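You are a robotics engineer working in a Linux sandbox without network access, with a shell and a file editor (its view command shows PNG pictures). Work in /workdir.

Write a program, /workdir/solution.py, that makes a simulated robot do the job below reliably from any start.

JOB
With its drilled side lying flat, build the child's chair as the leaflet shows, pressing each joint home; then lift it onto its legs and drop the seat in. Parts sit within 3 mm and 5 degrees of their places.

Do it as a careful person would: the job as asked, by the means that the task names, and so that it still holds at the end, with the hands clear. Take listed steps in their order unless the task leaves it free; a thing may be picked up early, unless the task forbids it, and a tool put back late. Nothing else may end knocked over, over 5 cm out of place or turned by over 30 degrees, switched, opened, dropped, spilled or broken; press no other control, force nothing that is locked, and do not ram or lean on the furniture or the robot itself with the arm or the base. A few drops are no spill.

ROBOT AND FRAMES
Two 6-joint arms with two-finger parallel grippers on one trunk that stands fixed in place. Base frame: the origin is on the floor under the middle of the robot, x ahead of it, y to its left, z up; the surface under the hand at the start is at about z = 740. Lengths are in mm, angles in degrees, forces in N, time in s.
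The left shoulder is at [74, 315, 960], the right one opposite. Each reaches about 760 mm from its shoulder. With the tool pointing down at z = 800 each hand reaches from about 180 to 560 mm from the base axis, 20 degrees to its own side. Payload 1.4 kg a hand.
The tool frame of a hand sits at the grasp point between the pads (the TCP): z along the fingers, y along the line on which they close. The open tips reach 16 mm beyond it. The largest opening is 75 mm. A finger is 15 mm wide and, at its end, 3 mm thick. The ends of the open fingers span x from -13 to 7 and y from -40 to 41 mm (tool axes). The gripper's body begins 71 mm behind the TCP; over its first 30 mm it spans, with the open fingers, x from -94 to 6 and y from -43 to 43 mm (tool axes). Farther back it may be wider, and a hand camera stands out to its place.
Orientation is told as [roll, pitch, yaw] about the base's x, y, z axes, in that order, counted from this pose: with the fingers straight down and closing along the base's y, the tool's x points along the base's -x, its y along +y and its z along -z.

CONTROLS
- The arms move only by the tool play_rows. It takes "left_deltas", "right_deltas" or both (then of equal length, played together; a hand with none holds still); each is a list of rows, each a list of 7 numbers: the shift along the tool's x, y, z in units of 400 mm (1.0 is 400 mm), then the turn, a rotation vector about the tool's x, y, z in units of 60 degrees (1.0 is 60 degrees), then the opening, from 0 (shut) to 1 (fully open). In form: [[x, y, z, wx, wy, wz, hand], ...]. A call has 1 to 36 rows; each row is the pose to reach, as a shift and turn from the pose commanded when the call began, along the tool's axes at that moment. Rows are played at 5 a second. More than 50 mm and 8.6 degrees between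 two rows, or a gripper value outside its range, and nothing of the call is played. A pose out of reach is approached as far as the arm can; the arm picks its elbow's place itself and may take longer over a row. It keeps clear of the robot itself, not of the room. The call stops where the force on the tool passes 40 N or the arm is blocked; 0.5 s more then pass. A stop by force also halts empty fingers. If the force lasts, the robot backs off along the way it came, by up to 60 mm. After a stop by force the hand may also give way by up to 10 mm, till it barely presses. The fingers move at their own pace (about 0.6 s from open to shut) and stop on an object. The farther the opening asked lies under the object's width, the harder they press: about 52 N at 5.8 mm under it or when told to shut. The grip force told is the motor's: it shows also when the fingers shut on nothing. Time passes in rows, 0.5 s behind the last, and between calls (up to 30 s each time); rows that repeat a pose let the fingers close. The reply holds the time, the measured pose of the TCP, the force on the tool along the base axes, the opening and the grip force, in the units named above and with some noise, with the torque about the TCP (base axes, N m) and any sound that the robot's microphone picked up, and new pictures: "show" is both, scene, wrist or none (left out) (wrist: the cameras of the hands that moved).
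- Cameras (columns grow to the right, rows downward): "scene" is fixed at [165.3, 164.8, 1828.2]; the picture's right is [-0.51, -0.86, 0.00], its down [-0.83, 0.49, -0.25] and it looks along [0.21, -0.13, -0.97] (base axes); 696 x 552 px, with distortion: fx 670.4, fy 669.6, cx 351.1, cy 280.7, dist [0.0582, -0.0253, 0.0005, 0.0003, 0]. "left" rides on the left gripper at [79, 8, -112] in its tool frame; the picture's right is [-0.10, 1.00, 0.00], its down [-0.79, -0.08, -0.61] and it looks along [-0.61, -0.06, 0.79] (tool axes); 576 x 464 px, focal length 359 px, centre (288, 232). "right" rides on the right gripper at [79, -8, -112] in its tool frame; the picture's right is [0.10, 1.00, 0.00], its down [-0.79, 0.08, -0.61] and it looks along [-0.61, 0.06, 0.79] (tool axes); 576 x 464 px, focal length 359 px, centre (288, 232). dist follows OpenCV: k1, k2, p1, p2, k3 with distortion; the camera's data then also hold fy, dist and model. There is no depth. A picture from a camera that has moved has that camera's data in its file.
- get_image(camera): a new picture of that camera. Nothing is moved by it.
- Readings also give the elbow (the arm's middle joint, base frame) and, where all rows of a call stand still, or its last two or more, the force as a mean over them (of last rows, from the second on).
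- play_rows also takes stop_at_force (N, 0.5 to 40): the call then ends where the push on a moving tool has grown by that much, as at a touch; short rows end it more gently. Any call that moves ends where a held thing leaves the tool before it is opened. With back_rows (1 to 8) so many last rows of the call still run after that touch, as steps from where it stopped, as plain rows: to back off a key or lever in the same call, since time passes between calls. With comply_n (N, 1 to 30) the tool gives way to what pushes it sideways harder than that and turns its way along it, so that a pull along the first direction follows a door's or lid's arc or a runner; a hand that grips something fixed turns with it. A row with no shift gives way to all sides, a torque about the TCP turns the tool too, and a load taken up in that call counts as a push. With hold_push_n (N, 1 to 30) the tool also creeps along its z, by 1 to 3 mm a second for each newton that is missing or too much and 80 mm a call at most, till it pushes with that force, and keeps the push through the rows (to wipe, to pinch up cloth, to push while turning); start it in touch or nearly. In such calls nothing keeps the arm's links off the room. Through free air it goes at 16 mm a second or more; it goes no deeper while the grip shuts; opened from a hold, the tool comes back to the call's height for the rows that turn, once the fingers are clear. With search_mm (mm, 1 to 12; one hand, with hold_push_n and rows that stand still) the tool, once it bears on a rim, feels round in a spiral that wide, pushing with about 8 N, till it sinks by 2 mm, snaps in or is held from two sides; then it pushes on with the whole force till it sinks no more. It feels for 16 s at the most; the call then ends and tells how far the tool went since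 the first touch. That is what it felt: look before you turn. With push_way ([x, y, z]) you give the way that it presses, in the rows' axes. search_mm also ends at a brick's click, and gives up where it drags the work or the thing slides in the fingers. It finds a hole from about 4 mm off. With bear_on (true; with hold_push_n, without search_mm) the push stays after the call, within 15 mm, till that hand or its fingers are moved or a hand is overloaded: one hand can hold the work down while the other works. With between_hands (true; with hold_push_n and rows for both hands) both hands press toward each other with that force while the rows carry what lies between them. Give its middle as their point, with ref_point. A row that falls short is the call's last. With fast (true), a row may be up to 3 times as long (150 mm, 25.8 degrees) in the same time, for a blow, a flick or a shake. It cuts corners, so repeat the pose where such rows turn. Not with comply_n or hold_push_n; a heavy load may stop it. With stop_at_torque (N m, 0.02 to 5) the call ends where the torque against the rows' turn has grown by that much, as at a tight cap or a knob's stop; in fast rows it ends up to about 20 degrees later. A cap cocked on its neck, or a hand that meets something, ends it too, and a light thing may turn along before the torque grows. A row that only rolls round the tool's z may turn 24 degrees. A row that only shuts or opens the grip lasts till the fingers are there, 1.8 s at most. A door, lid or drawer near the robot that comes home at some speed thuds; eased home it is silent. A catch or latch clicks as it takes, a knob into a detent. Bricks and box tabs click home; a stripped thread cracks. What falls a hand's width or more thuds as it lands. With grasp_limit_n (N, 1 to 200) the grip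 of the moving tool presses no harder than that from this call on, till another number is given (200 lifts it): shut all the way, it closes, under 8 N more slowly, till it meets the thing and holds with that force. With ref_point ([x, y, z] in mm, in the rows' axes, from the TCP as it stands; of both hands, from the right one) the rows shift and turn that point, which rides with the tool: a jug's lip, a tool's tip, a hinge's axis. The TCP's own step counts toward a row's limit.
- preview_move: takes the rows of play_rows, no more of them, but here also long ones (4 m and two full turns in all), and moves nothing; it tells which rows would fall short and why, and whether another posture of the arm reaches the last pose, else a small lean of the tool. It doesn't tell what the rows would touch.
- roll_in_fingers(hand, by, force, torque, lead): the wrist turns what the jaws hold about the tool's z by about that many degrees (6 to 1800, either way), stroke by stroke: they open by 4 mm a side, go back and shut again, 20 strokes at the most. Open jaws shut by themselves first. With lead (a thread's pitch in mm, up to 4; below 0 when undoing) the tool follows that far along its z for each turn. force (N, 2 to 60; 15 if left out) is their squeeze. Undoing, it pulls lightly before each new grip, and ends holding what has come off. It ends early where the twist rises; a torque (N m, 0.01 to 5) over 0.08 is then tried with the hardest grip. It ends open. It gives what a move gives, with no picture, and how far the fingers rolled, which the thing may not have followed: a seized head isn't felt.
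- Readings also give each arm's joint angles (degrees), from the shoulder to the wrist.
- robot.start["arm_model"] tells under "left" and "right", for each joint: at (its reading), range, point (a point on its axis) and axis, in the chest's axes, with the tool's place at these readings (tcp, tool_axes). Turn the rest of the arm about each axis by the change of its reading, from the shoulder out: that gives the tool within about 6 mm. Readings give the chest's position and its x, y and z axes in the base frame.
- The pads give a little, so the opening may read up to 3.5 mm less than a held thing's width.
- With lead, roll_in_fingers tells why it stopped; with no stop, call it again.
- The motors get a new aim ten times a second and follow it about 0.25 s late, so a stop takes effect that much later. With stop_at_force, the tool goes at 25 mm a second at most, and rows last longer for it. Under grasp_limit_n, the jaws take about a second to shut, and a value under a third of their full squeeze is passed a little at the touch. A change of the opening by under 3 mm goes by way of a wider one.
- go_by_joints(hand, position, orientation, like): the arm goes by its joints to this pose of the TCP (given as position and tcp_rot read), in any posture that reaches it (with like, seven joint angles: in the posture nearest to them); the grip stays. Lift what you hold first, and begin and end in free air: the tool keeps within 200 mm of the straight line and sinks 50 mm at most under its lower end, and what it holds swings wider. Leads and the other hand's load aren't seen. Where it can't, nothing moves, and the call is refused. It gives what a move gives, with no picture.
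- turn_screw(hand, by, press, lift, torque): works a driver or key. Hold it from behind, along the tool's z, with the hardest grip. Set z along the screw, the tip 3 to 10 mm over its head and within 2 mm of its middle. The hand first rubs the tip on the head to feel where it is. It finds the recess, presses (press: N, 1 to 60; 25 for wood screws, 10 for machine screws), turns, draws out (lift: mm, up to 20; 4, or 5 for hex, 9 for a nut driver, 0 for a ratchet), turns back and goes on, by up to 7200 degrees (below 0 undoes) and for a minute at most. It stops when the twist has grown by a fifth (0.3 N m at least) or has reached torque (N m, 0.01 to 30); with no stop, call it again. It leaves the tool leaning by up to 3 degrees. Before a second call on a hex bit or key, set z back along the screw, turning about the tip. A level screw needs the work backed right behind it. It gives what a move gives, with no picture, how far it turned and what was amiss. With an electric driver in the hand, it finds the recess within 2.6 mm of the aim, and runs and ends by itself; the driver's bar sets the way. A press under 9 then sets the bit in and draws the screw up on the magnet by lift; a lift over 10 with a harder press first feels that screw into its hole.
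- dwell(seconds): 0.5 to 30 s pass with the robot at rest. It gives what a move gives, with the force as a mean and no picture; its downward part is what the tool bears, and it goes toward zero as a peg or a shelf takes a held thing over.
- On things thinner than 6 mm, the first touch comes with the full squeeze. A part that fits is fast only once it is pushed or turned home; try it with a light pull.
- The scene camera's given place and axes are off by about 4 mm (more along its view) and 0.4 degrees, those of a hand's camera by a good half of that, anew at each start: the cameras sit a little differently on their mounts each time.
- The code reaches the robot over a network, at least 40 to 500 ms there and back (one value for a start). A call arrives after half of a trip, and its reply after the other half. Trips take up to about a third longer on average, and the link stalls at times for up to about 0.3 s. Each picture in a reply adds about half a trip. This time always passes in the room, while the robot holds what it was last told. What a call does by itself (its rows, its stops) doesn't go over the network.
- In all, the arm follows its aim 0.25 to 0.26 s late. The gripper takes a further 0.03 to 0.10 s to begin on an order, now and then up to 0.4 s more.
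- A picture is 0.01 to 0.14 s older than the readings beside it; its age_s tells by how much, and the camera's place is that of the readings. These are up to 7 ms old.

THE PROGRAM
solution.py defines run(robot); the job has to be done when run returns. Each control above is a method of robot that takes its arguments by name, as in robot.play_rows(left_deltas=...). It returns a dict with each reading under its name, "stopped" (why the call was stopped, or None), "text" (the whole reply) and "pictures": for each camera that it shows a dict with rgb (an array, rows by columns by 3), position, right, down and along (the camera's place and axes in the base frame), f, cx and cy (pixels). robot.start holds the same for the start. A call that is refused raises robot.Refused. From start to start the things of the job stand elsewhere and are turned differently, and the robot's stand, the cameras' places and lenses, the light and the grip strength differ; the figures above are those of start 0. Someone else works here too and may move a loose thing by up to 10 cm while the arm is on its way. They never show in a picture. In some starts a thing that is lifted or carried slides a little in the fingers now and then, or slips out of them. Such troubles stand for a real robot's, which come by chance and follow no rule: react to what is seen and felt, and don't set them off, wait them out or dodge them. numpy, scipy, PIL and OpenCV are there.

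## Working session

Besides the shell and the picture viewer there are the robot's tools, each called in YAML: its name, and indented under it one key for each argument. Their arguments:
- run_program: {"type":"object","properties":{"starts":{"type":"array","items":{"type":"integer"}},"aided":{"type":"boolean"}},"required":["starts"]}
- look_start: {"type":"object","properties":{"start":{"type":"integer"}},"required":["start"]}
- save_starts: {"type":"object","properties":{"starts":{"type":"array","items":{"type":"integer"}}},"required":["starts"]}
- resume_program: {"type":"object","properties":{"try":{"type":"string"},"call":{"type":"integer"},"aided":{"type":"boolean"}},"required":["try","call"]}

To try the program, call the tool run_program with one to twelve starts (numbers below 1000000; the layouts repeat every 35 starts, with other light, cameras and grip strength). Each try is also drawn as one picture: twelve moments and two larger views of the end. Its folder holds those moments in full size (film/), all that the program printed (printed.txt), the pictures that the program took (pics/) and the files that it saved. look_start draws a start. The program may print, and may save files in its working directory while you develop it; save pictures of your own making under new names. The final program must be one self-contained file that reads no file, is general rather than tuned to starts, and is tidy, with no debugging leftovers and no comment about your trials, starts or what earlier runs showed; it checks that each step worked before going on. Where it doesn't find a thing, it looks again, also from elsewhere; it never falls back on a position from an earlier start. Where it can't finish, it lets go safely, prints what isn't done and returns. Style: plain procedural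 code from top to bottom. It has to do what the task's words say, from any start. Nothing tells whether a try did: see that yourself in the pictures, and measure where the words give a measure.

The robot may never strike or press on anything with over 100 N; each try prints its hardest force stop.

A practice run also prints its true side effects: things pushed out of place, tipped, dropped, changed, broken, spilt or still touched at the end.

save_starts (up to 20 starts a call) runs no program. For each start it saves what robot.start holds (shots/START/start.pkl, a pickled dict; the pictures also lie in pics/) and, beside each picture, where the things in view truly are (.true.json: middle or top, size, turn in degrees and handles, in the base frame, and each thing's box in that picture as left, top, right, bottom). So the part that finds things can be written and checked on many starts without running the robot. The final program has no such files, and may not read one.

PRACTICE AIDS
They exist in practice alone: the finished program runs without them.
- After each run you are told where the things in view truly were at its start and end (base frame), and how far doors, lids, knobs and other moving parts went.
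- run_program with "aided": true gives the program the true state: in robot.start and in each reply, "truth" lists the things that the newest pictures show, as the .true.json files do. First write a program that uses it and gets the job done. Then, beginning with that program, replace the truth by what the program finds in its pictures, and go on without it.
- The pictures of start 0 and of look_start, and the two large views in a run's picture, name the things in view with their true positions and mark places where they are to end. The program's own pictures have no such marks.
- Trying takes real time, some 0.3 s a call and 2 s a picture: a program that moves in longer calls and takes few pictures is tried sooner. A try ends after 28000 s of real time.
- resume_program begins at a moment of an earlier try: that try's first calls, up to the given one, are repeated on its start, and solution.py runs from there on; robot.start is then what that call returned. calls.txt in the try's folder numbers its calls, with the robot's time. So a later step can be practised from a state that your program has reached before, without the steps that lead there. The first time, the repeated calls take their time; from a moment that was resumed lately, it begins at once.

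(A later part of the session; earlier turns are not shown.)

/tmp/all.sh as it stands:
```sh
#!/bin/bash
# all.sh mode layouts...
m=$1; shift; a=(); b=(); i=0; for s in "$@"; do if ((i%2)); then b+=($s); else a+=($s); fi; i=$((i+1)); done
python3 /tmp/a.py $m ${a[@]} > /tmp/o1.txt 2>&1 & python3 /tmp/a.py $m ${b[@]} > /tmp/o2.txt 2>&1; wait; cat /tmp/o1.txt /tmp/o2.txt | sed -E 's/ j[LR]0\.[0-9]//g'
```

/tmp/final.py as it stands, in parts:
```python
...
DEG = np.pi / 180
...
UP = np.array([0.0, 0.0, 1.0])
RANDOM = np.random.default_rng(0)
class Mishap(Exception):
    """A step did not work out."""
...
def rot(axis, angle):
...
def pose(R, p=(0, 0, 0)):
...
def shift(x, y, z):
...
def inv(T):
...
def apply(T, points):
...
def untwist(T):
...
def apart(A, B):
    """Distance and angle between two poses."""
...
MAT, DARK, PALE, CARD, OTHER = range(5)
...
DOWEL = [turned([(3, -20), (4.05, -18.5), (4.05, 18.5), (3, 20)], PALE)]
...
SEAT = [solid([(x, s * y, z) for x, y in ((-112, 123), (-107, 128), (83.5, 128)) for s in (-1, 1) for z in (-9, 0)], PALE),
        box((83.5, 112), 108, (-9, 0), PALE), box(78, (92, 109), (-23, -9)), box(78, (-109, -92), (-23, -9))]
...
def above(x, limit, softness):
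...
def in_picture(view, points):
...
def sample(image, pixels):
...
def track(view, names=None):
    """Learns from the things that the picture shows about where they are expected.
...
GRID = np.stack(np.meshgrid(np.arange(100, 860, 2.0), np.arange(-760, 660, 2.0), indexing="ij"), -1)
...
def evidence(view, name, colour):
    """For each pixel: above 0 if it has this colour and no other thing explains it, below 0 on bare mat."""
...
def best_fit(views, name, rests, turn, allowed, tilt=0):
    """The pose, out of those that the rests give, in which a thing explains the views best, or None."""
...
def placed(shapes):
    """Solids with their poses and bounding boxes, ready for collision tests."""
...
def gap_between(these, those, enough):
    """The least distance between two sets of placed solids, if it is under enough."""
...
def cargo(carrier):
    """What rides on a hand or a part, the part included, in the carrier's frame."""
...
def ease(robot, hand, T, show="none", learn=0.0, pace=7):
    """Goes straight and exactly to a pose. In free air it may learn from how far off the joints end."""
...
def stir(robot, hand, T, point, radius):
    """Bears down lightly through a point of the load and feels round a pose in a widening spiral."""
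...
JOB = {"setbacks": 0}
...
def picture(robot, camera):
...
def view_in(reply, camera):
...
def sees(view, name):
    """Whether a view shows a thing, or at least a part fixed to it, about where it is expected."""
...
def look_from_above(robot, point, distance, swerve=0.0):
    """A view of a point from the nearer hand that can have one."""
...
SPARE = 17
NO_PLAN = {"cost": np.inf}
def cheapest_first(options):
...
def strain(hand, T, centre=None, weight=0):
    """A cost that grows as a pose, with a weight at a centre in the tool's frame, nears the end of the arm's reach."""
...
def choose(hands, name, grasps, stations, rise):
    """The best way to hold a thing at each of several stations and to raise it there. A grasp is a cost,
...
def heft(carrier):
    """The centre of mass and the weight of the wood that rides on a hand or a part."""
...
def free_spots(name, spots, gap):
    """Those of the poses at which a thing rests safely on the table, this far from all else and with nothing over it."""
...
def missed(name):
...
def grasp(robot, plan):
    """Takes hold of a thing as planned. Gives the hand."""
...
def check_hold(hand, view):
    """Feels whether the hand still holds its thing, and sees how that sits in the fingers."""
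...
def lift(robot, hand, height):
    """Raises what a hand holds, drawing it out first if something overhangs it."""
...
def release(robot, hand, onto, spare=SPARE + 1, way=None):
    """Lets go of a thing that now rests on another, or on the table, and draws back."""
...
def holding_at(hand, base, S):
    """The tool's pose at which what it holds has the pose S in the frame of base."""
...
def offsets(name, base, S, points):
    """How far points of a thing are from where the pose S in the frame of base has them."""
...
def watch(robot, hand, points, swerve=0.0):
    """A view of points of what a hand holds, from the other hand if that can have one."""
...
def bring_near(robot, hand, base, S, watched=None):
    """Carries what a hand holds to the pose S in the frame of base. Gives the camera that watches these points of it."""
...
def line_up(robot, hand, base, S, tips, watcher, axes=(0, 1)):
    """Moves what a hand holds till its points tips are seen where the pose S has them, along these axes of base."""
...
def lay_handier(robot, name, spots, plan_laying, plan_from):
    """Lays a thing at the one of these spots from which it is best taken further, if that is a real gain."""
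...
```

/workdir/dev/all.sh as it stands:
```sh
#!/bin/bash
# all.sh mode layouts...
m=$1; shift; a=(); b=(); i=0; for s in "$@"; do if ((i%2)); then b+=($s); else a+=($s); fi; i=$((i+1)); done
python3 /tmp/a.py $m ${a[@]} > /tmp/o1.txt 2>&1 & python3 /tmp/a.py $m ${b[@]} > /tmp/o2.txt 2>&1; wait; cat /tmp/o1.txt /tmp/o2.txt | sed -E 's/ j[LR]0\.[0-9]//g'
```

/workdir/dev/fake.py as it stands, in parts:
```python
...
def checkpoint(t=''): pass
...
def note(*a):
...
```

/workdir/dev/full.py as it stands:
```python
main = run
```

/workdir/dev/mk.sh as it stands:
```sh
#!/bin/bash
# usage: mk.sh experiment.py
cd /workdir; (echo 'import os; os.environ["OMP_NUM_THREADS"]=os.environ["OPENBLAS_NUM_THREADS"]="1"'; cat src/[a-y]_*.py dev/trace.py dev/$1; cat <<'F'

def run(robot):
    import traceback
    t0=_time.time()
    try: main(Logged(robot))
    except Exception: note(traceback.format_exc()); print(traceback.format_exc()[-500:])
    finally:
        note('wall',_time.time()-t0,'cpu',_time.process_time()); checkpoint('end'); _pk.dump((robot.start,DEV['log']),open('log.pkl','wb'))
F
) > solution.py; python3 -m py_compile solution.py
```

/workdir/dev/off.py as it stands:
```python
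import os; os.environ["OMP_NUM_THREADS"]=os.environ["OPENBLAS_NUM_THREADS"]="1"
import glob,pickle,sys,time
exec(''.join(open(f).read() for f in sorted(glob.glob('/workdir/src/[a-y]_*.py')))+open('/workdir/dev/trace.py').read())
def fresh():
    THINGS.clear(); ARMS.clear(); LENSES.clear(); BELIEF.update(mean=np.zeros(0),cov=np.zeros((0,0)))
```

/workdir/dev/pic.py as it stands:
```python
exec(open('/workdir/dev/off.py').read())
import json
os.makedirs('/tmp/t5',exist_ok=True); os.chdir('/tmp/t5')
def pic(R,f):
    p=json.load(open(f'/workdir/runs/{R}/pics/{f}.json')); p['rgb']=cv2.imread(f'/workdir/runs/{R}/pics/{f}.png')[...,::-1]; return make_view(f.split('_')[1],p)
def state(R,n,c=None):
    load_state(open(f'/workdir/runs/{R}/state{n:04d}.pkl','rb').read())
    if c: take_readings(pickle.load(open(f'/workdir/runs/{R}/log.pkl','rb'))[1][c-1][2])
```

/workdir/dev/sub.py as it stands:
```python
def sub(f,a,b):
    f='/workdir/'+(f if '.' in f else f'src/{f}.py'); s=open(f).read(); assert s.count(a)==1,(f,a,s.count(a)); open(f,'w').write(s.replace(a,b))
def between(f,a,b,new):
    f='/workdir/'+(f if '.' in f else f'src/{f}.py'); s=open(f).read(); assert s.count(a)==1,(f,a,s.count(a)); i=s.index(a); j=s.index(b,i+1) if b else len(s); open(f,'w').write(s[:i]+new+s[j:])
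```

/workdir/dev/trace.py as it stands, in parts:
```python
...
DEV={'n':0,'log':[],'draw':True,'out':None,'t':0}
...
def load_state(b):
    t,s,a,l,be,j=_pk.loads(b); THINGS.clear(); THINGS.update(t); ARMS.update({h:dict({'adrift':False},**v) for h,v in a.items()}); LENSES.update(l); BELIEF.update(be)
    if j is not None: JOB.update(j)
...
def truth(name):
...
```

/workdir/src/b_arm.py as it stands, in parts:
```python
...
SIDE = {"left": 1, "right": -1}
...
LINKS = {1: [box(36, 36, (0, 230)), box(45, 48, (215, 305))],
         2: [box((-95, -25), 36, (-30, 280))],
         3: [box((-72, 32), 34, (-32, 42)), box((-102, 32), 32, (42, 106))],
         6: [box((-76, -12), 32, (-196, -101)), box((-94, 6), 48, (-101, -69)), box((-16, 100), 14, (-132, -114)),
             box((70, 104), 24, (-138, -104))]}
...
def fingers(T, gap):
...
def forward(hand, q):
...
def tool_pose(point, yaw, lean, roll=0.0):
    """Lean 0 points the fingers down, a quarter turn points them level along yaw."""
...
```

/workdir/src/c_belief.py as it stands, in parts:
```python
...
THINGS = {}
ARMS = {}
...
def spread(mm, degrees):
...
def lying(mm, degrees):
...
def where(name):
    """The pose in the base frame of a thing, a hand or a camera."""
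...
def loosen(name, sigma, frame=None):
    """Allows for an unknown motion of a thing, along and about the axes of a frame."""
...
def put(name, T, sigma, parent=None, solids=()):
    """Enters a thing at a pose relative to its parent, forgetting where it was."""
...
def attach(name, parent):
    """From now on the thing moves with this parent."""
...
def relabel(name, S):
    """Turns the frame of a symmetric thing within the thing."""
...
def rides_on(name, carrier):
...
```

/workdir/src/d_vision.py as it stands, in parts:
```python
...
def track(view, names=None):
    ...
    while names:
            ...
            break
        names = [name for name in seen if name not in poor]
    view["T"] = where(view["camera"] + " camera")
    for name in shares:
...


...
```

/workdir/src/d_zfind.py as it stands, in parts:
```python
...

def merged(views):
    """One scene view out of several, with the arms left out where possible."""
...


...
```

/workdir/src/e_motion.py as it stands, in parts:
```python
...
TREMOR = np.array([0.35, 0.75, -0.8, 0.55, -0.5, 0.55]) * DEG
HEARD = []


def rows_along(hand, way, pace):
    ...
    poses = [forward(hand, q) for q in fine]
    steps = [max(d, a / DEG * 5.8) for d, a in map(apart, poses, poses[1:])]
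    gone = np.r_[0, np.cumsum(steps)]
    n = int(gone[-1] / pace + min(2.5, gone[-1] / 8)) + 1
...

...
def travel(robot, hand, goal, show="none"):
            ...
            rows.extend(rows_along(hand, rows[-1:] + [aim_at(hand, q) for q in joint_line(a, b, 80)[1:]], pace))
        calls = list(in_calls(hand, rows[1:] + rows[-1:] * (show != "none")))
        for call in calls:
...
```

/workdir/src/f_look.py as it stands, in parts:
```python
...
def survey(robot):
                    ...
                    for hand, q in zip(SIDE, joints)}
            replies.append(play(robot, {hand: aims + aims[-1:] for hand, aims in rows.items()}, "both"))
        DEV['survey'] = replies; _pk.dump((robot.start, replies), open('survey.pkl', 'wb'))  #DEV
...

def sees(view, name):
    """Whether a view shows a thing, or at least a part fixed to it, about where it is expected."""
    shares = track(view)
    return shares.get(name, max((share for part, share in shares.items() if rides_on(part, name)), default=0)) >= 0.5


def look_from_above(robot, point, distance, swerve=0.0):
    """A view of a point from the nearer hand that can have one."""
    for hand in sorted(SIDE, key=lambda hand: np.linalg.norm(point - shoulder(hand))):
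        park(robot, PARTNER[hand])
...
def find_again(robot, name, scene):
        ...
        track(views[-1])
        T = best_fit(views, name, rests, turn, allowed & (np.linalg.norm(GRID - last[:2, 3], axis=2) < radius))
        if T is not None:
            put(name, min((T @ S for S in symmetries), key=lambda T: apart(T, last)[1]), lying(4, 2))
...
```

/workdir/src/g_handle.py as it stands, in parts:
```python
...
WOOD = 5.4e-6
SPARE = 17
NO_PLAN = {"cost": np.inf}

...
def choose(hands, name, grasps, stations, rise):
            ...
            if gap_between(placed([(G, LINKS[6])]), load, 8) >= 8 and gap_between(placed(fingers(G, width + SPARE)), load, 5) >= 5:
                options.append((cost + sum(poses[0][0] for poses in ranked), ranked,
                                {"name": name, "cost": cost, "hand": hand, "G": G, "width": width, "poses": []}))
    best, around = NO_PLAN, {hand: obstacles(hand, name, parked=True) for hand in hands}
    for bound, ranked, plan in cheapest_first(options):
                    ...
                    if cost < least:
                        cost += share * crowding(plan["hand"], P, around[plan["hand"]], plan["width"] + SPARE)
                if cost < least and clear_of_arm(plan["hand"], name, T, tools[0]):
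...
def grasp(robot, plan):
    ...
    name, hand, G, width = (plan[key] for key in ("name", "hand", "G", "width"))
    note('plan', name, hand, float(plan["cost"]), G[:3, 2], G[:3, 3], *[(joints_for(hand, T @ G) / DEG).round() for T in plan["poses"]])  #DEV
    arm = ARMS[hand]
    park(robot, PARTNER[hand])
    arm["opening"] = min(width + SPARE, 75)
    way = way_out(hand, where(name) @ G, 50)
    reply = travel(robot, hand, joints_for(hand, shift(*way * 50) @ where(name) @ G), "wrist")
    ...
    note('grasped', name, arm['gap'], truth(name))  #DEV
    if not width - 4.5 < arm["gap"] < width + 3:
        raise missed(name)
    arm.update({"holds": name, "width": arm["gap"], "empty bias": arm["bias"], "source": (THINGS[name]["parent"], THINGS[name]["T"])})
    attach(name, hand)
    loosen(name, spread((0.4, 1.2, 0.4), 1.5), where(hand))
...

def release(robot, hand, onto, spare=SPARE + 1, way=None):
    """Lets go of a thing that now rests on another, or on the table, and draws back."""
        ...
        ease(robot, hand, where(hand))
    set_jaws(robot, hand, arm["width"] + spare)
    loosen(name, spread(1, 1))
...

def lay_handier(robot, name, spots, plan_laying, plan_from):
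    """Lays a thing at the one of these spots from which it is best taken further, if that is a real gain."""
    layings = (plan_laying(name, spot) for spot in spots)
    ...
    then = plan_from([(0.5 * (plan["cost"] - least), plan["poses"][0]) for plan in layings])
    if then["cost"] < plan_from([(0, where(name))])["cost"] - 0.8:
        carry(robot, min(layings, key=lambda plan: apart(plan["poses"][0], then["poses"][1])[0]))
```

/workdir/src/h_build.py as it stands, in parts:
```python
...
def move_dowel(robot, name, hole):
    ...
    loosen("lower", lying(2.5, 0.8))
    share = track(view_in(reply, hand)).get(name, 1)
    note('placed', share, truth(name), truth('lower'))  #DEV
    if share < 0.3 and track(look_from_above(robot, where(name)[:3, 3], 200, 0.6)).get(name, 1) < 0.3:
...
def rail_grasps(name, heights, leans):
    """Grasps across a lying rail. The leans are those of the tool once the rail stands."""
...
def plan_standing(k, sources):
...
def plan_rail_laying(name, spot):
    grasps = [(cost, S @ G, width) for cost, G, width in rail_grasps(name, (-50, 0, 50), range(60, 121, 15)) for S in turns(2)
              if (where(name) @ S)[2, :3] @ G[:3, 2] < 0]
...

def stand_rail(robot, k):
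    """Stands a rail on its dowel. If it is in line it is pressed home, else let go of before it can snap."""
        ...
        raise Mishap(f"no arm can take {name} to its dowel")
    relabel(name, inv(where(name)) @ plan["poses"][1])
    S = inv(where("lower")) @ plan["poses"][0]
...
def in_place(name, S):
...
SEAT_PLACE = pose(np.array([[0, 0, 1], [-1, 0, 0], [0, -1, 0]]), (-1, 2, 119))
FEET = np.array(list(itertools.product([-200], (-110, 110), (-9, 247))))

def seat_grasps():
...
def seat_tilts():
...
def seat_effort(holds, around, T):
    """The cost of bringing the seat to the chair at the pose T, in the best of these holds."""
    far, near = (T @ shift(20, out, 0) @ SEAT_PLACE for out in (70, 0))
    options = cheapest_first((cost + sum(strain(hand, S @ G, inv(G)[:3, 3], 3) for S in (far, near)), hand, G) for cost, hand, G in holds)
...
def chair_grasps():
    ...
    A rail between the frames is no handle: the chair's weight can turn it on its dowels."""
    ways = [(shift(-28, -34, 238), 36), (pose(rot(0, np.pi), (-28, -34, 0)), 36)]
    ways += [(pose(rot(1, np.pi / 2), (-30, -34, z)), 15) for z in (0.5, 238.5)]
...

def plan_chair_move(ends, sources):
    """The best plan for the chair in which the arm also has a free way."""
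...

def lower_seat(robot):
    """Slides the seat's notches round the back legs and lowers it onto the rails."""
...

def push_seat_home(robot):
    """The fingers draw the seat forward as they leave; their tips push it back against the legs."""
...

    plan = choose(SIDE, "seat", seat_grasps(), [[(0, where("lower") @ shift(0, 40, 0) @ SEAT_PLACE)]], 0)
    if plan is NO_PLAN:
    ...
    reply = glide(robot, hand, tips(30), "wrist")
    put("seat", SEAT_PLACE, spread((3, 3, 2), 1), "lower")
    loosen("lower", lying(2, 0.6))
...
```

```bash
cd /workdir && cp -r src /tmp/src_024 && cat > /tmp/ed.py <<'F'
exec(open('/workdir/dev/sub.py').read())
# swinging
sub('e_motion','''    steps = [max(d, a / DEG * 5.8) for d, a in map(apart, poses, poses[1:])]
    gone = np.r_[0, np.cumsum(steps)]''','''    steps = [max(d, a / DEG * 5.8) for d, a in map(apart, poses, poses[1:])]
    gone = np.r_[0, np.cumsum(np.maximum(steps, np.abs(np.diff(fine, axis=0)).max(1) / DEG * 5))]''')
sub('e_motion','''rows[1:] + rows[-1:] * (show != "none")))''','''rows[1:] + rows[-1:] * SETTLING_ROWS * (show != "none")))''')
sub('e_motion','''HEARD = []
''','''SETTLING_ROWS = 5
HEARD = []
''')
sub('f_look','aims + aims[-1:] for','aims + aims[-1:] * SETTLING_ROWS for')
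sub('d_vision','''        names = [name for name in seen if name not in poor]
''','''        names = [name for name in seen if name not in poor and not (THINGS[name]["solids"] is DOWEL and THINGS[name]["parent"] in poor)]
''')
between('f_look','def sees(view, name):','def look_from_above','''def sees(view, name):
    """Whether a view shows a thing, a part fixed to it or the holder of a dowel about where it is expected."""
    shares = track(view)
    if THINGS[name]["solids"] is DOWEL and shares.get(THINGS[name]["parent"], 0) >= 0.5:
        return True
    return shares.get(name, max((share for part, share in shares.items() if rides_on(part, name)), default=0)) >= 0.5


''')
# assemblies
sub('d_zfind','def merged(views):','''def best_slide(views, name, reach):
    """The pose, slid and turned on the table, in which a tall assembly explains the views best."""
    T, marks = where(name), {DARK: [], PALE: []}
    pivot = apply(T, heft(name)[0])
    for S, solids in cargo(name):
        for s in solids:
            if s["colour"] in marks and solids is not DOWEL:
                marks[s["colour"]].extend(apply(T @ S, 0.3 * s["middle"] + 0.7 * s["points"][::11]) - pivot)
    layers = [(view, np.array(points), evidence(view, name, colour)) for view in views for colour, points in marks.items()]
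    best = np.zeros((1, 3))
    for width, count in ((1, 20000), (0.1, 100), (0.03, 100)):
        moves = np.repeat(best, count, axis=0)
        moves += RANDOM.uniform(-width, width, moves.shape) * (reach, reach, reach / 250)
        turnings, score = Rotation.from_rotvec(moves * UP).as_matrix(), 0
        for view, points, layer in layers:
            moved = np.einsum("nij,mj->nmi", turnings, points) + (pivot + moves * (1 - UP))[:, None]
            seen, pixels = in_picture(view, apply(inv(view["T"]), moved))
            score += (sample(layer * ~view["hidden"], pixels) * seen).sum(1)
        best = moves[np.argsort(-score)[:30]]
    return pose(rot(2, best[0, 2]), pivot + best[0] * (1 - UP)) @ shift(*-pivot) @ T


def merged(views):''')
sub('f_look','''        T = best_fit(views, name, rests, turn, allowed & (np.linalg.norm(GRID - last[:2, 3], axis=2) < radius))
''','''        if THINGS["upper"]["parent"] == name:
            T = best_slide(views, name, min(radius, 300))
        else:
            T = best_fit(views, name, rests, turn, allowed & (np.linalg.norm(GRID - last[:2, 3], axis=2) < radius))
''')
# tight opening
sub('g_handle','SPARE = 17\n','SPARE, LEAST_SPARE = 17, 9\n')
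sub('g_handle','''                options.append((cost + sum(poses[0][0] for poses in ranked), ranked,
                                {"name": name, "cost": cost, "hand": hand, "G": G, "width": width, "poses": []}))
''','''                options += [(cost + risk + sum(poses[0][0] for poses in ranked), ranked,
                             {"name": name, "hand": hand, "G": G, "width": width, "spare": spare, "poses": []})
                            for risk, spare in ((0, SPARE), (1.5, LEAST_SPARE))]
''')
sub('g_handle','plan["width"] + SPARE)','plan["width"] + plan["spare"])')
sub('g_handle','''    arm["opening"] = min(width + SPARE, 75)
''','''    arm.update(opening=min(width + plan["spare"], 75), spare=plan["spare"])
''')
sub('g_handle','''float(plan["cost"]), G[:3, 2]''','''float(plan["cost"]), plan["spare"], G[:3, 2]''')
sub('g_handle','''    if not width - 4.5 < arm["gap"] < width + 3:
''','''    if not width - 4.5 < arm["gap"] < width + 3:
        if THINGS[name]["solids"] is DOWEL and arm["gap"] < 3 and JOB["setbacks"]:
            attach(name, None)
''')
sub('g_handle','def release(robot, hand, onto, spare=SPARE + 1, way=None):','def release(robot, hand, onto, spare=None, way=None):')
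sub('g_handle','arm["width"] + spare)','arm["width"] + (spare or arm["spare"] + 1))')
# chair grasps
between('h_build','''    ways = [(shift(-28, -34, 238), 36)''','def plan_chair_move','''    grasps = [(abs(lean) / 100, S @ tool_pose((0, 0, 0), yaw, lean * DEG), 36) for yaw in (-np.pi / 2, np.pi / 2)
              for S in (shift(-28, -34, 238), pose(rot(0, np.pi), (-28, -34, 0))) for lean in range(-40, 41, 8)]
    return grasps + [(0.5, pose(rot(1, np.pi / 2), (-26, -26, z)) @ tool_pose((0, 0, 0), -np.pi / 2, lean * DEG, np.pi), 15)
                     for z in (0.5, 238.5) for lean in (32, 36)]


''')
F
python3 /tmp/ed.py; cat > /tmp/d9.py <<'F'
exec(open('/workdir/dev/pic.py').read())
state('024_start43',516)
load=placed(cargo('lower'))
for c,G,w in chair_grasps()[-4:]:
    print(G[:3,0],G[:3,2],G[:3,3],gap_between(placed([(G, LINKS[6])]), load, 20),gap_between(placed(fingers(G, w + SPARE)), load, 20))
F
python3 /tmp/d9.py; cat /tmp/d4.py | head -40
```

```text
[ 0.53 -0.85 -0.  ] [-0.85 -0.53 -0.  ] [-26.  -26.    0.5] -7.297092203127894 6.499999999999977
[ 0.59 -0.81 -0.  ] [-0.81 -0.59 -0.  ] [-26.  -26.    0.5] -10.306933408982644 6.499999999999979
[ 0.53 -0.85 -0.  ] [-0.85 -0.53 -0.  ] [-26.  -26.  238.5] -6.774945375425995 6.88774374416616
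[ 0.59 -0.81 -0.  ] [-0.81 -0.59 -0.  ] [-26.  -26.  238.5] -9.961686284590996 6.866589523137324
exec(open('/workdir/dev/fake.py').read())
exec(open('/tmp/a.py').read().split('\n',1)[1].split('def show')[0])
np.set_printoptions(precision=1)
setup(0); lay_out_side(None); cheat(None); put('upper',UPPER_PLACE,np.zeros(6),'lower')
c,w=heft('lower'); print(c,w); load=placed(cargo('lower'))
spots=[pose(rot(2, yaw), (x, y, TABLE + 9)) for x, y, yaw in RANDOM.uniform((250, -400, -np.pi), (600, 400, np.pi), (3000, 3))]
spots=list(free_spots('lower',spots,20)); print(len(spots))
for cost,G,width in [(0,pose(rot(1,np.pi/2),(x,y,238.5))@tool_pose((0,0,0),yaw,l*DEG),15) for x,y in ((-28,-34),(-26,-26)) for yaw in (-np.pi/2,np.pi/2) for l in range(-48,49,4)]:
    if width!=15 or G[2,3]<100: continue
    a,b=gap_between(placed([(G, LINKS[6])]), load, 30),gap_between(placed(fingers(G, width + SPARE)), load, 30)
    if a<8 or b<5: continue
    for h in SIDE:
        cs=[(strain(h,T@G)+strain(h,shift(0,0,30)@T@G,apply(inv(G),c),w),T) for T in spots]; cs=cheapest_first(cs)
        c0=cheapest_first((strain(h,T@G),T) for T in spots)
        print(G[:3,3],round(np.arcsin(G[1,2])/DEG),G[:3,0],round(a),round(b),h,len(c0),len(cs),(round(cs[0][0],2),cs[0][1][:2,3],round(heading(cs[0][1])/DEG),inverse(h,cs[0][1]@G)/DEG) if cs else '', round(min(overload(h,inverse(h,T@G),apply(inv(G),c),w) for _,T in c0),2))
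```

```bash
cd /workdir && cat > /tmp/ed.py <<'F'
exec(open('/workdir/dev/sub.py').read())
sub('h_build','-np.pi / 2, lean * DEG, np.pi), 15)','-np.pi / 2, lean * DEG), 15)')
between('h_build','def lower_seat(robot):','def push_seat_home','''def seat_at(up, out, lead=1, side=0, skew=0):
    """The seat's pose in the chair, raised and drawn forward. Of the two corners that pass between the back legs,
    lead names one; side shifts the seat that way, and a skew holds the other corner back."""
    x, y, _ = SEAT_CORNERS[0]
    return shift(up, out, 0) @ SEAT_PLACE @ pose(rot(2, -lead * skew), (x, lead * (y + side), 0)) @ shift(-x, -lead * y, 0)


def take_seat(robot):
    """Lifts the seat from its stand, or draws it off the chair. Gives the hand."""
    plan = choose(SIDE, "seat", seat_grasps(), [seat_tilts()] + [[(0, where("lower") @ seat_at(24, out))] for out in (0, 30)], 20)
    if plan is NO_PLAN:
        raise Mishap("no arm can take the seat to the chair")
    tilt, on_chair = inv(where("seat")) @ plan["poses"][0], rides_on("seat", "lower")
    hand = grasp(robot, dict(plan, G=tilt @ plan["G"]))
    put("seat", inv(plan["G"]), np.zeros(6), hand)
    loosen("seat", spread((2.5, 0.5, 2.5), 2), where(hand))
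    lift(robot, hand, 16 if on_chair else 50 + 200 * tilt[0, 2])
    if on_chair:
        ARMS[hand]["source"] = None, where("seat stand")
        draw_seat_out(robot, hand)
    return hand


def draw_seat_out(robot, hand):
    for out in (8 + offsets("seat", "lower", SEAT_PLACE, SEAT_CORNERS)[:, 1].max(), 48):
        ease(robot, hand, holding_at(hand, "lower", seat_at(26, out)))


def thread_seat(robot, hand, watcher, lead):
    """Takes the seat's back between the back legs, one corner after the other. Tells whether both got in."""
    line_up(robot, hand, "lower", seat_at(26, 36, lead, -5, SKEW), SEAT_CORNERS[:2], watcher, [2])
    checkpoint('seat lined up')  #DEV
    for side, skew in ((-5, SKEW), (2, SKEW), (2, 0)):
        reply = ease(robot, hand, holding_at(hand, "lower", seat_at(25, 17, lead, side, skew)), "none" if skew else "wrist", pace=4)
    loosen("lower", lying(5, 2))
    loosen("seat", spread((1, 0.3, 1), (0.5, 1.5, 0.5)), where(hand))
    seen = check_hold(hand, picture(robot, watcher)).get("lower", 1) > 0.5
    check_hold(hand, view_in(reply, hand))
    note('threaded', seen, offsets("seat", "lower", SEAT_PLACE, SEAT_CORNERS).ravel(), truth("seat"), truth("lower"))  #DEV
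    return seen and offsets("seat", "lower", SEAT_PLACE, SEAT_CORNERS[:2])[:, 1].max() < 24.5


def sink_seat(robot, hand, watcher):
    """Lowers the seat till the cleats under it are between the rails. Tells whether they are."""
    line_up(robot, hand, "lower", seat_at(21, 4), SEAT_CORNERS, watcher, [2])
    for radius in (0, 3, 6):
        if radius:
            stir(robot, hand, holding_at(hand, "lower", seat_at(8, 3)), where(hand)[:3, 3], radius)
        check_hold(hand, view_in(ease(robot, hand, holding_at(hand, "lower", seat_at(3, 3)), "wrist", pace=4), hand))
        note('seat down', offsets("seat", "lower", SEAT_PLACE, SEAT_CORNERS).ravel(), truth("seat"))  #DEV
        if offsets("seat", "lower", SEAT_PLACE, SEAT_CORNERS)[2, 0] < 11:
            return True
    return False


def lower_seat(robot):
    """Slides the seat's notches round the back legs and lowers it onto the rails."""
    hand = take_seat(robot)
    lead = min((1, -1), key=lambda lead: strain(hand, holding_at(hand, "lower", seat_at(25, 30, lead, 0, SKEW))))
    watcher = bring_near(robot, hand, "lower", seat_at(45, 65), SEAT_CORNERS + 10 * UP)
    for swerve in (0.6, -0.6, None):
        if thread_seat(robot, hand, watcher, lead) and sink_seat(robot, hand, watcher):
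            break
        draw_seat_out(robot, hand)
        if swerve is None:
            raise Mishap("the seat does not go in")
        loosen("lower", lying(5, 2))
        view = watch(robot, hand, SEAT_CORNERS + 10 * UP, swerve)
        watcher, lead = view["camera"], -lead
        if check_hold(hand, view).get("lower", 1) < 0.5:
            raise missed("lower")
    checkpoint('seat down')  #DEV
    reply = release(robot, hand, "lower", 8, where("lower")[:3, 1])
    put("seat", seat_at(0, 4), spread((4, 4, 3), 1), "lower")
    loosen("lower", lying(3, 1))
    track(picture(robot, watcher))
    track(view_in(reply, hand))
    note('seat left', untwist(inv(SEAT_PLACE) @ THINGS["seat"]["T"]) / spread(1, 1), truth("seat"), truth("lower"))  #DEV


''')
sub('h_build','''FEET = np''','''SEAT_CORNERS = np.array([(112, 108, -4), (112, -108, -4), (-78, 0, -4)])
SKEW = 5 * DEG
FEET = np''')
sub('h_build','T @ shift(20, out, 0) @ SEAT_PLACE for out','T @ seat_at(20, out) for out')
sub('h_build','where("lower") @ shift(0, 40, 0) @ SEAT_PLACE','where("lower") @ seat_at(0, 40)')
between('h_build','''    put("seat", SEAT_PLACE, spread((3, 3, 2), 1), "lower")''',None,'''    put("seat", seat_at(THINGS["seat"]["T"][0, 3] - SEAT_PLACE[0, 3], 2), spread(3, 1), "lower")
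    loosen("lower", lying(3, 1))
    return track(view_in(reply, hand)).get("seat", 0) > 0.6


def drop_seat_in(robot):
    if not rides_on("seat", "lower") or THINGS["seat"]["T"][0, 3] > 3 or JOB["setbacks"] > 1:
        lower_seat(robot)
    for swerve in (0, 0.6, -0.6):
        if THINGS["seat"]["T"][0, 3] > 3 and swerve:
            break
        push_seat_home(robot)
        share = track(look_from_above(robot, where("seat")[:3, 3], 280, swerve)).get("seat", 0)
        note('seat pushed', share, untwist(inv(SEAT_PLACE) @ THINGS["seat"]["T"]) / spread(1, 1), truth("seat"), truth("lower"))  #DEV
        if share > 0.7 and in_place("seat", SEAT_PLACE):
            return
    raise Mishap("the seat does not lie in its place")


''')
sub('h_build','''    return track(view_in(reply, hand)).get("seat", 0) > 0.6
''','''    track(view_in(reply, hand))
''')
F
python3 /tmp/ed.py; grep -h -A1 -E "seat down|seat pushed" runs/024_*/notes.txt runs/023_*/notes.txt | grep -E "seat (down|pushed) " | cut -c1-220; cat /tmp/a.py; cat /tmp/d1.py
```

```text
[1698s c495] seat down [ 0.48 -2.33 16.87  1.4  -0.42 -0.84] |seat T[479, 318, 944] y-93 t1 d[ 1.1  1.5 11.7]
[1718s c503] seat pushed True [-5.25 -0.51 -0.69 -0.13 -0.18  1.74] |seat T[479, 318, 941] y-93 t3 d[ 9.9 10.4 -2.9] |lower T[511, 444, 940] y-8 t90 d[ 1.1  1.9 -0.1]
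[1729s c507] seat pushed True [-5.65 -0.1  -0.7  -0.29 -0.15  1.77] |seat T[479, 318, 941] y-93 t3 d[ 9.5 10.7 -2.8] |lower T[511, 444, 940] y-8 t90 d[ 1.   1.7 -0.1]
[1738s c511] seat pushed True [-1.58  2.47 -3.8  -0.35 -2.65  0.28] |seat T[479, 318, 941] y-93 t3 d[14.  12.8 -5.9] |lower T[511, 444, 940] y-8 t90 d[ 1.2  1.8 -0.1]
[1869s c523] seat pushed False [ 0.04  0.   -4.67 -0.04 -2.28 -0.  ] |seat T[479, 319, 941] y-93 t5 d[15.4  9.  -6.7] |lower T[511, 444, 940] y-8 t90 d[ 1.1  1.7 -0. ]
[1881s c527] seat pushed True [-4.56 -0.66 -1.   -0.62  0.53  1.47] |seat T[479, 319, 941] y-93 t5 d[11.   9.1 -3.1] |lower T[511, 444, 940] y-8 t90 d[ 1.6  1.8 -0.1]
[1896s c531] seat pushed False [ 0.03  0.   -4.64 -0.05 -2.27  0.  ] |seat T[485, 319, 939] y-93 t5 d[11.9  6.3 -4.7] |lower T[511, 441, 940] y-6 t90 d[ 1.1  2.4 -0.1]
[2034s c544] seat pushed False [ 0.    0.   -4.66 -0.05 -2.28  0.  ] |seat T[485, 319, 939] y-93 t5 d[12.   6.3 -4.8] |lower T[511, 441, 940] y-6 t90 d[ 1.3  2.4 -0.1]
[2046s c548] seat pushed False [ 0.01  0.   -4.63 -0.06 -2.26  0.  ] |seat T[485, 319, 939] y-93 t5 d[12.   6.3 -4.6] |lower T[511, 441, 940] y-6 t90 d[1.4 2.4 0. ]
[2057s c552] seat pushed True [-4.39  1.42  0.91 -0.54  1.57  1.71] |seat T[487, 319, 939] y-92 t5 d[6.4 7.9 0.9] |lower T[511, 441, 940] y-6 t90 d[1.8 2.  0. ]
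[2189s c566] seat pushed True [-0.58  1.14  0.04  0.04 -0.08  0.54] |seat T[487, 319, 939] y-92 t5 d[10.   7.2  0.1] |lower T[511, 441, 940] y-6 t90 d[1.5 2.  0. ]
[2038s c567] seat down [-3.01  0.52  5.24  0.43 -0.1   0.1 ] |seat T[480, -37, 933] y-104 t0 d[-4.5 -0.8 11.5]
[2054s c575] seat pushed True [-0.05 -1.46  0.23  0.07 -0.3   0.  ] |seat T[481, -39, 928] y-104 t0 d[-3.6 -0.8 11.3] |lower T[513, 77, 940] y-14 t90 d[-4.3 -0.5  0.2]
[1767s c504] seat down [-2.34 -0.31  7.64  0.71 -0.18  0.06] |seat T[479, 278, 934] y-105 t1 d[-4.6  3.9 12.8]
[1785s c512] seat pushed True [-0.21 -0.95 -0.03 -0.01 -0.12  0.05] |seat T[481, 277, 928] y-105 t0 d[-5.   3.4 11.1] |lower T[515, 392, 940] y-15 t90 d[-5.7  3.7 -0. ]
[2114s c563] seat down [-3.98  0.26  6.35  0.1  -0.18 -0.08] |seat T[588, -1, 933] y-90 t0 d[ 6.   1.1 12.5]
[2130s c571] seat pushed True [-0.55 -0.8   0.66  0.1   0.15 -0.01] |seat T[592, -1, 928] y-90 t0 d[ 6.7  0.3 11.7] |lower T[595, 118, 940] y0 t90 d[6.5 1.1 0. ]
[1473s c485] seat down [-3.78  0.39  7.29  0.71 -0.11  0.07] |seat T[590, 278, 935] y-105 t1 d[ 2.3  3.5 11.4]
[1489s c493] seat pushed True [-1.3  -0.97  0.28 -0.33  0.06  0.23] |seat T[591, 276, 928] y-104 t0 d[ 1.8  3.5 11.3] |lower T[624, 392, 940] y-15 t90 d[1.3 3.  0. ]
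[1651s c45] seat down [-3.06 -0.46  7.08  0.41 -0.22 -0.17] |seat T[474, 320, 934] y-91 t0 d[ 0.3 -1.  12.2]
[1676s c54] seat pushed True [-2.01 -0.73 -0.01 -0.11  0.06  0.18] |seat T[474, 319, 928] y-90 t0 d[ 0.3 -0.7 11.2] |lower T[479, 439, 940] y0 t90 d[-0.2 -1.   0.1]
[1684s c58] seat pushed True [-1.13 -0.27 -0.06 -0.14  0.06  0.31] |seat T[475, 319, 928] y-90 t0 d[ 0.3 -0.1 11.1] |lower T[479, 439, 940] y0 t90 d[-0.3 -0.8  0.1]
exec(open('/workdir/dev/fake.py').read())
def cheat(r):
    for h in SIDE: park(r,h)
    for k in range(6):
        put(f'rail {k}',rail_place(k),np.zeros(6),'lower')
        for top in (0,1): b,S,_=socket(k,top); put(f'dowel {k+6*top}',S,np.zeros(6),b)
def show(r): print('   chair',apply(where('lower'),(0,0,119))[:2],round(np.arctan2(where('lower')[1,1],where('lower')[0,1])/DEG-90)%360)
build=[(fit_dowel,k,False) for k in (5,4,1,3,0,2)]+[(fit_rail,k) for k in (0,1,2,3,5,4)]+[(fit_dowel,k,True) for k in (5,4,1,3,0,2)]
steps=[(lay_out_side,)]+(build if sys.argv[1]=='all' else [(cheat,)])+[(fit_upper,)]+[(press_joint,k) for k in (0,2,3,1,4,5)]+[(stand_up,),(show,),(drop_seat_in,)]
for s in map(int,sys.argv[2:]): trial(s,steps,verbose=len(sys.argv)==3)
exec(open('/workdir/dev/pic.py').read())
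for R,n,k in (('024_start41',205,3),('024_start55',176,2)):
    state(R,n); name=f'rail {k}'; now=where(name)
    print(R,[(m,where(m)[:3,3].round()) for m in parts_known() if not m.startswith('dowel')],JOB['edge'])
    print('fence',[(s['corners'].min(0)[:2].round().tolist(),s['corners'].max(0)[1:].round().tolist()) for s in THINGS['room']['solids']])
    t=time.time()
    spots=[pose(rot(2, yaw) @ now[:3, :3], (x, y, now[2, 3])) for x, y, yaw in RANDOM.uniform((250, -600, -np.pi), (650, 400, np.pi), (4000, 3))]
    spots=list(free_spots(name,spots,18)); print('free',len(spots),time.time()-t)
    print('stay',plan_rail_laying(name,now)['cost'])
    lay=[p for p in (plan_rail_laying(name,s) for s in spots[:150]) if p is not NO_PLAN]; print('lay',len(lay),time.time()-t)
    p=plan_standing(k,[(0,s) for s in spots[:300]]); print('stand',p['cost'],time.time()-t)
    print('square',[round(plan_squaring(k,where('lower')@rail_place(k)@S)['cost'],1) for S in turns(24)[:12]])
```

```bash
cd /workdir && cat > /tmp/ed.py <<'F'
exec(open('/workdir/dev/sub.py').read())
sub('h_build','''        note('seat down', offsets("seat", "lower", SEAT_PLACE, SEAT_CORNERS).ravel(), truth("seat"))  #DEV
        if offsets("seat", "lower", SEAT_PLACE, SEAT_CORNERS)[2, 0] < 11:
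''','''        note('seat down', seat_height(), offsets("seat", "lower", SEAT_PLACE, SEAT_CORNERS).ravel(), truth("seat"))  #DEV
        if seat_height() < 11.5:
''')
sub('h_build','def take_seat(robot):','''def seat_height():
    """How far the seat's highest cleat is above its place. One that rests on a rail is 14 mm above."""
    return offsets("seat", "lower", SEAT_PLACE, np.vstack([s["corners"] for s in SEAT[2:]]))[:, 0].max()


def take_seat(robot):''')
between('h_build','def drop_seat_in(robot):',None,'''def drop_seat_in(robot):
    if not rides_on("seat", "lower") or seat_height() > 6 or JOB["setbacks"] > 2:
        lower_seat(robot)
    for swerve in (0, 0.6, -0.6):
        if seat_height() < 6:
            push_seat_home(robot)
        loosen("seat", spread(5, 1.5))
        share = track(look_from_above(robot, where("seat")[:3, 3], 280, swerve)).get("seat", 0)
        track(picture(robot, "scene"))
        note('seat pushed', share, untwist(inv(SEAT_PLACE) @ THINGS["seat"]["T"]) / spread(1, 1), truth("seat"), truth("lower"))  #DEV
        if share > 0.7 and in_place("seat", SEAT_PLACE):
            return
    raise Mishap("the seat does not lie in its place")


''')
sub('h_build','rail_grasps(name, (-50, 0, 50), range','rail_grasps(name, (-90, -50, 0, 50, 90), range')
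F
python3 /tmp/ed.py; sed -i "s/'adrift':False}/'adrift':False,'spare':17}/" dev/trace.py; (timeout 500 python3 /tmp/d1.py > /tmp/o3.txt 2>&1 &) ; timeout 550 python3 /tmp/a.py end 0; cat /tmp/o3.txt | cut -c1-200
```

```text
   chair [450.  40.] 105
0 [419. 155.] FAIL drop_seat_in [] the seat does not lie in its place 88s sim 457 lL1.0 uL1.1 jL0.2 jL0.2 jR0.2 jR0.2 jR0.4 jR0.5 xR2.0 lL0.4 xR2.0 lR2.0 sR1.8
   plan lower left 1.0049255166634454 17 [-0. -0. -1.] [-28. -23.  11.] [-49.  55.  75.  50.   1.  40.] [-47.  64.  57.  58.   1.  39.]
   plan upper left 1.0796119369077464 17 [-0. -0. -1.] [-28. -18.  10.] [-40.  22.  75.  62.  24.  45.] [ -2.  29. 124.  25.  31.  87.]
   plan joint left 0.18852786185743012 25.0
   plan joint left 0.19049050544167154 25.0
   plan joint right 0.20809875794741592 25.0
   plan joint right 0.22139256682542238 25.0
   plan joint right 0.3608652381980153 35.0
   plan joint right 0.5353981633974483 45.0
    x right 1.9808923468837973 [ 0. -1. -1.] [-28. -34. 238.] [  7.  46. 107. -60. -64.  90.] [53. 17. 76. 65. 23. 40.]
   plan lower left 0.38590299286268515 17 [ 0. -1. -1.] [-28. -34. 238.] [-53.  17.  84.  62. -27. -59.] [-41.  23.  77.  57.  25.  44.]
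    x right 1.9506438457361366 [ 0. -1. -1.] [-28. -34. 238.] [  7.  46. 107. -60. -64.  90.] [53. 17. 76. 65. 23. 40.]
   plan lower right 1.9506438457361366 17 [ 0. -1. -1.] [-28. -34. 238.] [  7.  53. 106. -66. -64.  90.] [53. 16. 86. 56. 23. 40.]
   plan seat right 1.777740887457182 17 [ 1. -0. -0.] [-103.    0.   -5.] [ 16.  28. 134. -18.  24. -76.] [ 68.  19. 116.   5.  59. -52.] [ 72.  16. 119.  10.  61. -47.]
024_start41 [('seat', array([ 671., -283.,  809.])), ('lower', array([400., -11., 749.])), ('upper', array([464., 254., 749.])), ('tray', array([590., 329., 740.])), ('rail 4', array([ 435., -455.,  7
fence [([858.0, -620.0], [-560.0, 1000.0]), ([858.0, -560.0], [-420.0, 1000.0]), ([858.0, -420.0], [-280.0, 1000.0]), ([858.0, -280.0], [-140.0, 1000.0]), ([802.0, -140.0], [-120.0, 1000.0]), ([748.0,
free 234 1.2891805171966553
stay 1.967787183456855
lay 51 13.357714414596558
stand 0.5896498331020937 22.787452459335327
square [np.float64(0.1), np.float64(0.2), np.float64(0.2), np.float64(0.3), np.float64(0.3), np.float64(0.4), np.float64(0.5), np.float64(0.5), np.float64(0.4), np.float64(0.4), np.float64(0.3), np.fl
024_start55 [('seat', array([ 574., -332.,  809.])), ('lower', array([410., -28., 749.])), ('upper', array([395., 225., 749.])), ('tray', array([494., 280., 740.])), ('rail 4', array([ 332., -497.,  7
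fence [([858.0, -660.0], [-560.0, 1000.0]), ([858.0, -560.0], [-420.0, 1000.0]), ([858.0, -420.0], [-280.0, 1000.0]), ([858.0, -280.0], [-180.0, 1000.0]), ([704.0, -180.0], [-160.0, 1000.0]), ([662.0,
free 109 1.2718899250030518
stay 3.1008504150034
lay 26 9.505743741989136
stand 1.1852475988768694 15.128149509429932
square [np.float64(0.4), np.float64(0.5), np.float64(0.6), np.float64(0.5), np.float64(0.6), np.float64(0.7), np.float64(0.8), np.float64(0.7), np.float64(0.8), np.float64(0.5), np.float64(0.5), np.fl
```

```bash
cd /workdir && cat > /tmp/ed.py <<'F'
exec(open('/workdir/dev/sub.py').read())
sub('h_build','SEAT_PLACE[0, 3], 2), spread(3, 1)','SEAT_PLACE[0, 3], 1), spread(3, 1)')
sub('g_handle','''def lay_handier(robot, name, spots, plan_laying, plan_from):
    """Lays a thing at the one of these spots from which it is best taken further, if that is a real gain."""''','''def lay_handier(robot, name, spots, plan_laying, plan_from, gain=0.8):
    """Lays a thing at the one of these spots from which it is best taken further, if that is enough of a gain."""''')
sub('g_handle','["cost"] - 0.8:\n        carry','["cost"] - gain:\n        carry')
between('h_build','def stand_rail(robot, k):','    relabel(name, inv(where(name)) @ plan["poses"][1])','''def shift_rail(robot, k, gap, gain):
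    name = f"rail {k}"
    now = where(name)
    spots = (pose(rot(2, yaw) @ now[:3, :3], (x, y, now[2, 3]))
             for x, y, yaw in RANDOM.uniform((250, -600, -np.pi), (650, 400, np.pi), (6000, 3)))
    lay_handier(robot, name, free_spots(name, spots, gap), plan_rail_laying, lambda sources: plan_standing(k, sources), gain)


def stand_rail(robot, k):
    """Stands a rail on its dowel. If it is in line it is pressed home, else let go of before it can snap."""
    name = f"rail {k}"
    plan = plan_standing(k, [(0, where(name))])
    if plan["cost"] > 3.3:
        shift_rail(robot, k, 18, 0.8)
        plan = plan_standing(k, [(0, where(name))])
    if plan is NO_PLAN:
        beside = cheapest_first((apart(where(f"rail {j}"), where(name))[0], j) for j in range(6)
                                if j != k and not rides_on(f"rail {j}", "lower"))
        if beside and JOB["setbacks"]:
            shift_rail(robot, beside[0][1], 35, -np.inf)
        raise Mishap(f"no arm can take {name} to its dowel")
''')
F
python3 /tmp/ed.py; ls runs/024_start43 | grep -v -E "^v[0-9]|state"; cat runs/024_start43/printed.txt | tail -20 | cut -c1-300
```

```text
calls.txt
film
film.png
log.pkl
notes.txt
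pics
printed.txt
solution.py
survey.pkl
Setback: lower is not where it was.
Setback: dowel 7 is not where it was.
Setback: dowel 11 is not where it was.
The chair stands, with its seat in.
```

```bash
cd /workdir && cat > /tmp/d10.py <<'F'
exec(open('/workdir/dev/pic.py').read())
for R in ('024_start43','024_start52','024_start48'):
    ns=sorted(int(f[-8:-4]) for f in glob.glob(f'/workdir/runs/{R}/state*.pkl'))
    f=os.path.basename(sorted(glob.glob(f'/workdir/runs/{R}/pics/*_scene.json'))[-1])[:-5]
    for k in range(3):
        state(R,ns[-2]); T=where('lower'); c=apply(T,heft('lower')[0])
        v=pic(R,f)
        d=RANDOM.uniform(-1,1,3)*(90,90,0.4)
        put('lower',shift(*c)@pose(rot(2,d[2]),(d[0],d[1],0))@shift(*-c)@T,lying(3,1))
        t=time.time(); B=best_slide([v],'lower',160)
        print(R,d,apart(B,T)[0],apart(B,T)[1]/DEG,time.time()-t)
F
python3 /tmp/d10.py
```

```text
024_start43 [ 24.65 -41.44  -0.37] 12.944423900306528 2.0165855757020266 3.185208559036255
024_start43 [22.62 38.78 -0.24] 12.90580083444936 2.0900285482112015 3.280038595199585
024_start43 [55.83 45.92  0.33] 12.598738803438684 2.001006728748854 4.604079961776733
024_start52 [-72.22  75.69  -0.32] 3.454853618893321 1.0761569874204817 2.625258207321167
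024_start52 [ 67.8  -82.14   0.34] 3.890142256115987 1.0670478833282122 3.6209723949432373
024_start52 [51.58 61.37 -0.1 ] 2.4504996200834706 0.8733252487439157 3.098257064819336
024_start48 [-73.63  81.93   0.35] 6.79084217490855 1.856157020875333 3.4053642749786377
024_start48 [ 37.29 -19.37  -0.27] 6.191434870749519 1.9816231021566182 3.630341053009033
024_start48 [35.8  -8.36  0.2 ] 6.411875642235176 1.9767849350791582 3.473583459854126
```

```bash
cd /workdir && sed -i 's/0.3 \* s\["middle"\] + 0.7 \* s\["points"\]/0.15 * s["middle"] + 0.85 * s["points"]/' src/d_zfind.py && timeout 570 /tmp/all.sh all 6 20 15 2
```

```text
   chair [540.  40.] 45
6 [624. 124.] ok 156s sim 1480 lR1.0 dL0.6 dL0.4 dL0.1 dL0.1 dL0.2 dL0.2 rR1.7 rL0.3 rR1.7 rR0.4 rR1.0 rR0.6 rR1.7 rR0.5 rR0.4 rR1.4 rR0.5 rR2.3 rR1.2 dL0.8 dR1.7 dL1.4 dL1.1 dL1.0 dL1.0 dL1.1 uL1.2 xR1.1 xL1.9 xL1.9 lL1.9 sR1.3
   chair [540. -40.] 45
15 [624.  44.] ok 119s sim 1597 lR1.1 dL0.2 dR0.2 dL0.6 dL0.4 dL0.2 dL0.2 dL0.2 rR1.6 rL0.3 rR2.0 rR0.8 rR1.7 rL0.3 rR1.8 rR0.5 rR0.4 rR1.5 rR0.5 rR2.8 rR1.1 dL1.2 dR1.6 dL1.1 dR1.5 dL1.8 dL1.2 dL1.1 dL1.0 uL1.5 xL2.1 xR5.4 lR0.5 xL2.1 lL2.1 sR1.6
   chair [480.  40.] 90
20 [480. 159.] ok 152s sim 1508 dR0.6 dL0.4 dL0.1 dL0.1 dL0.2 dL0.2 rR1.0 rR0.5 rR1.0 rR0.6 rR1.0 rR0.6 rR2.0 rR0.5 rR0.4 rR1.5 rR0.5 rR0.4 rR1.5 rR0.5 dL1.3 dR1.6 dL1.6 dL1.3 dL1.0 dL0.9 dL0.8 uL1.3 xR2.2 lL0.4 xR2.1 lR2.1 sR1.9
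   chair [450.  40.] 105
2 [419. 155.] ok 153s sim 1469 lL1.0 dL0.6 dL0.1 dL0.2 dL0.3 dL0.2 dL0.3 rR1.6 rL0.3 rL1.7 rR1.0 rR0.6 rR1.2 rR0.6 rR0.4 rR1.5 rR0.5 rR0.4 rR1.4 rR0.5 dL1.6 dL1.2 dL1.1 dL0.9 dL0.8 dL0.9 uL1.1 xR2.0 lL0.3 xR2.0 lR2.0 sR1.9
```

```bash
cd /workdir && dev/mk.sh full.py
```

```text
(no output)
```

run_program:
  starts: [37,41,46,50,55,36,38,39,40,44,45,47]
  aided: true

```text
start 37: the simulator could not run this start; take another

start 41: the simulator could not run this start; take another

start 46: the simulator could not run this start; take another

start 50: the simulator could not run this start; take another

start 55: the simulator could not run this start; take another

start 36: the simulator could not run this start; take another

start 38: the simulator could not run this start; take another

start 39: the simulator could not run this start; take another

start 40: the simulator could not run this start; take another

start 44: the simulator could not run this start; take another

start 45: the simulator could not run this start; take another

start 47: the simulator could not run this start; take another
```

```bash
cd /workdir; ls -d runs/02[5-9]* 2>/dev/null; ls runs/025* 2>/dev/null | head; df -h /workdir /tmp | cat; du -sh runs
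```

```text
runs/025_start36
runs/025_start37
runs/025_start38
runs/025_start39
runs/025_start40
runs/025_start41
runs/025_start44
runs/025_start45
runs/025_start46
runs/025_start47
runs/025_start50
runs/025_start55
runs/025_start36:
notes.txt
pics
printed.txt
solution.py
survey.pkl
v001_scene.jpg
v002_left.jpg
v003_left.jpg
v004_left.jpg
Filesystem      Size  Used Avail Use% Mounted on
/dev/vda        252G  5.7G   76G   8% /
/dev/vda        252G  5.7G   76G   8% /
4.1G	runs
```

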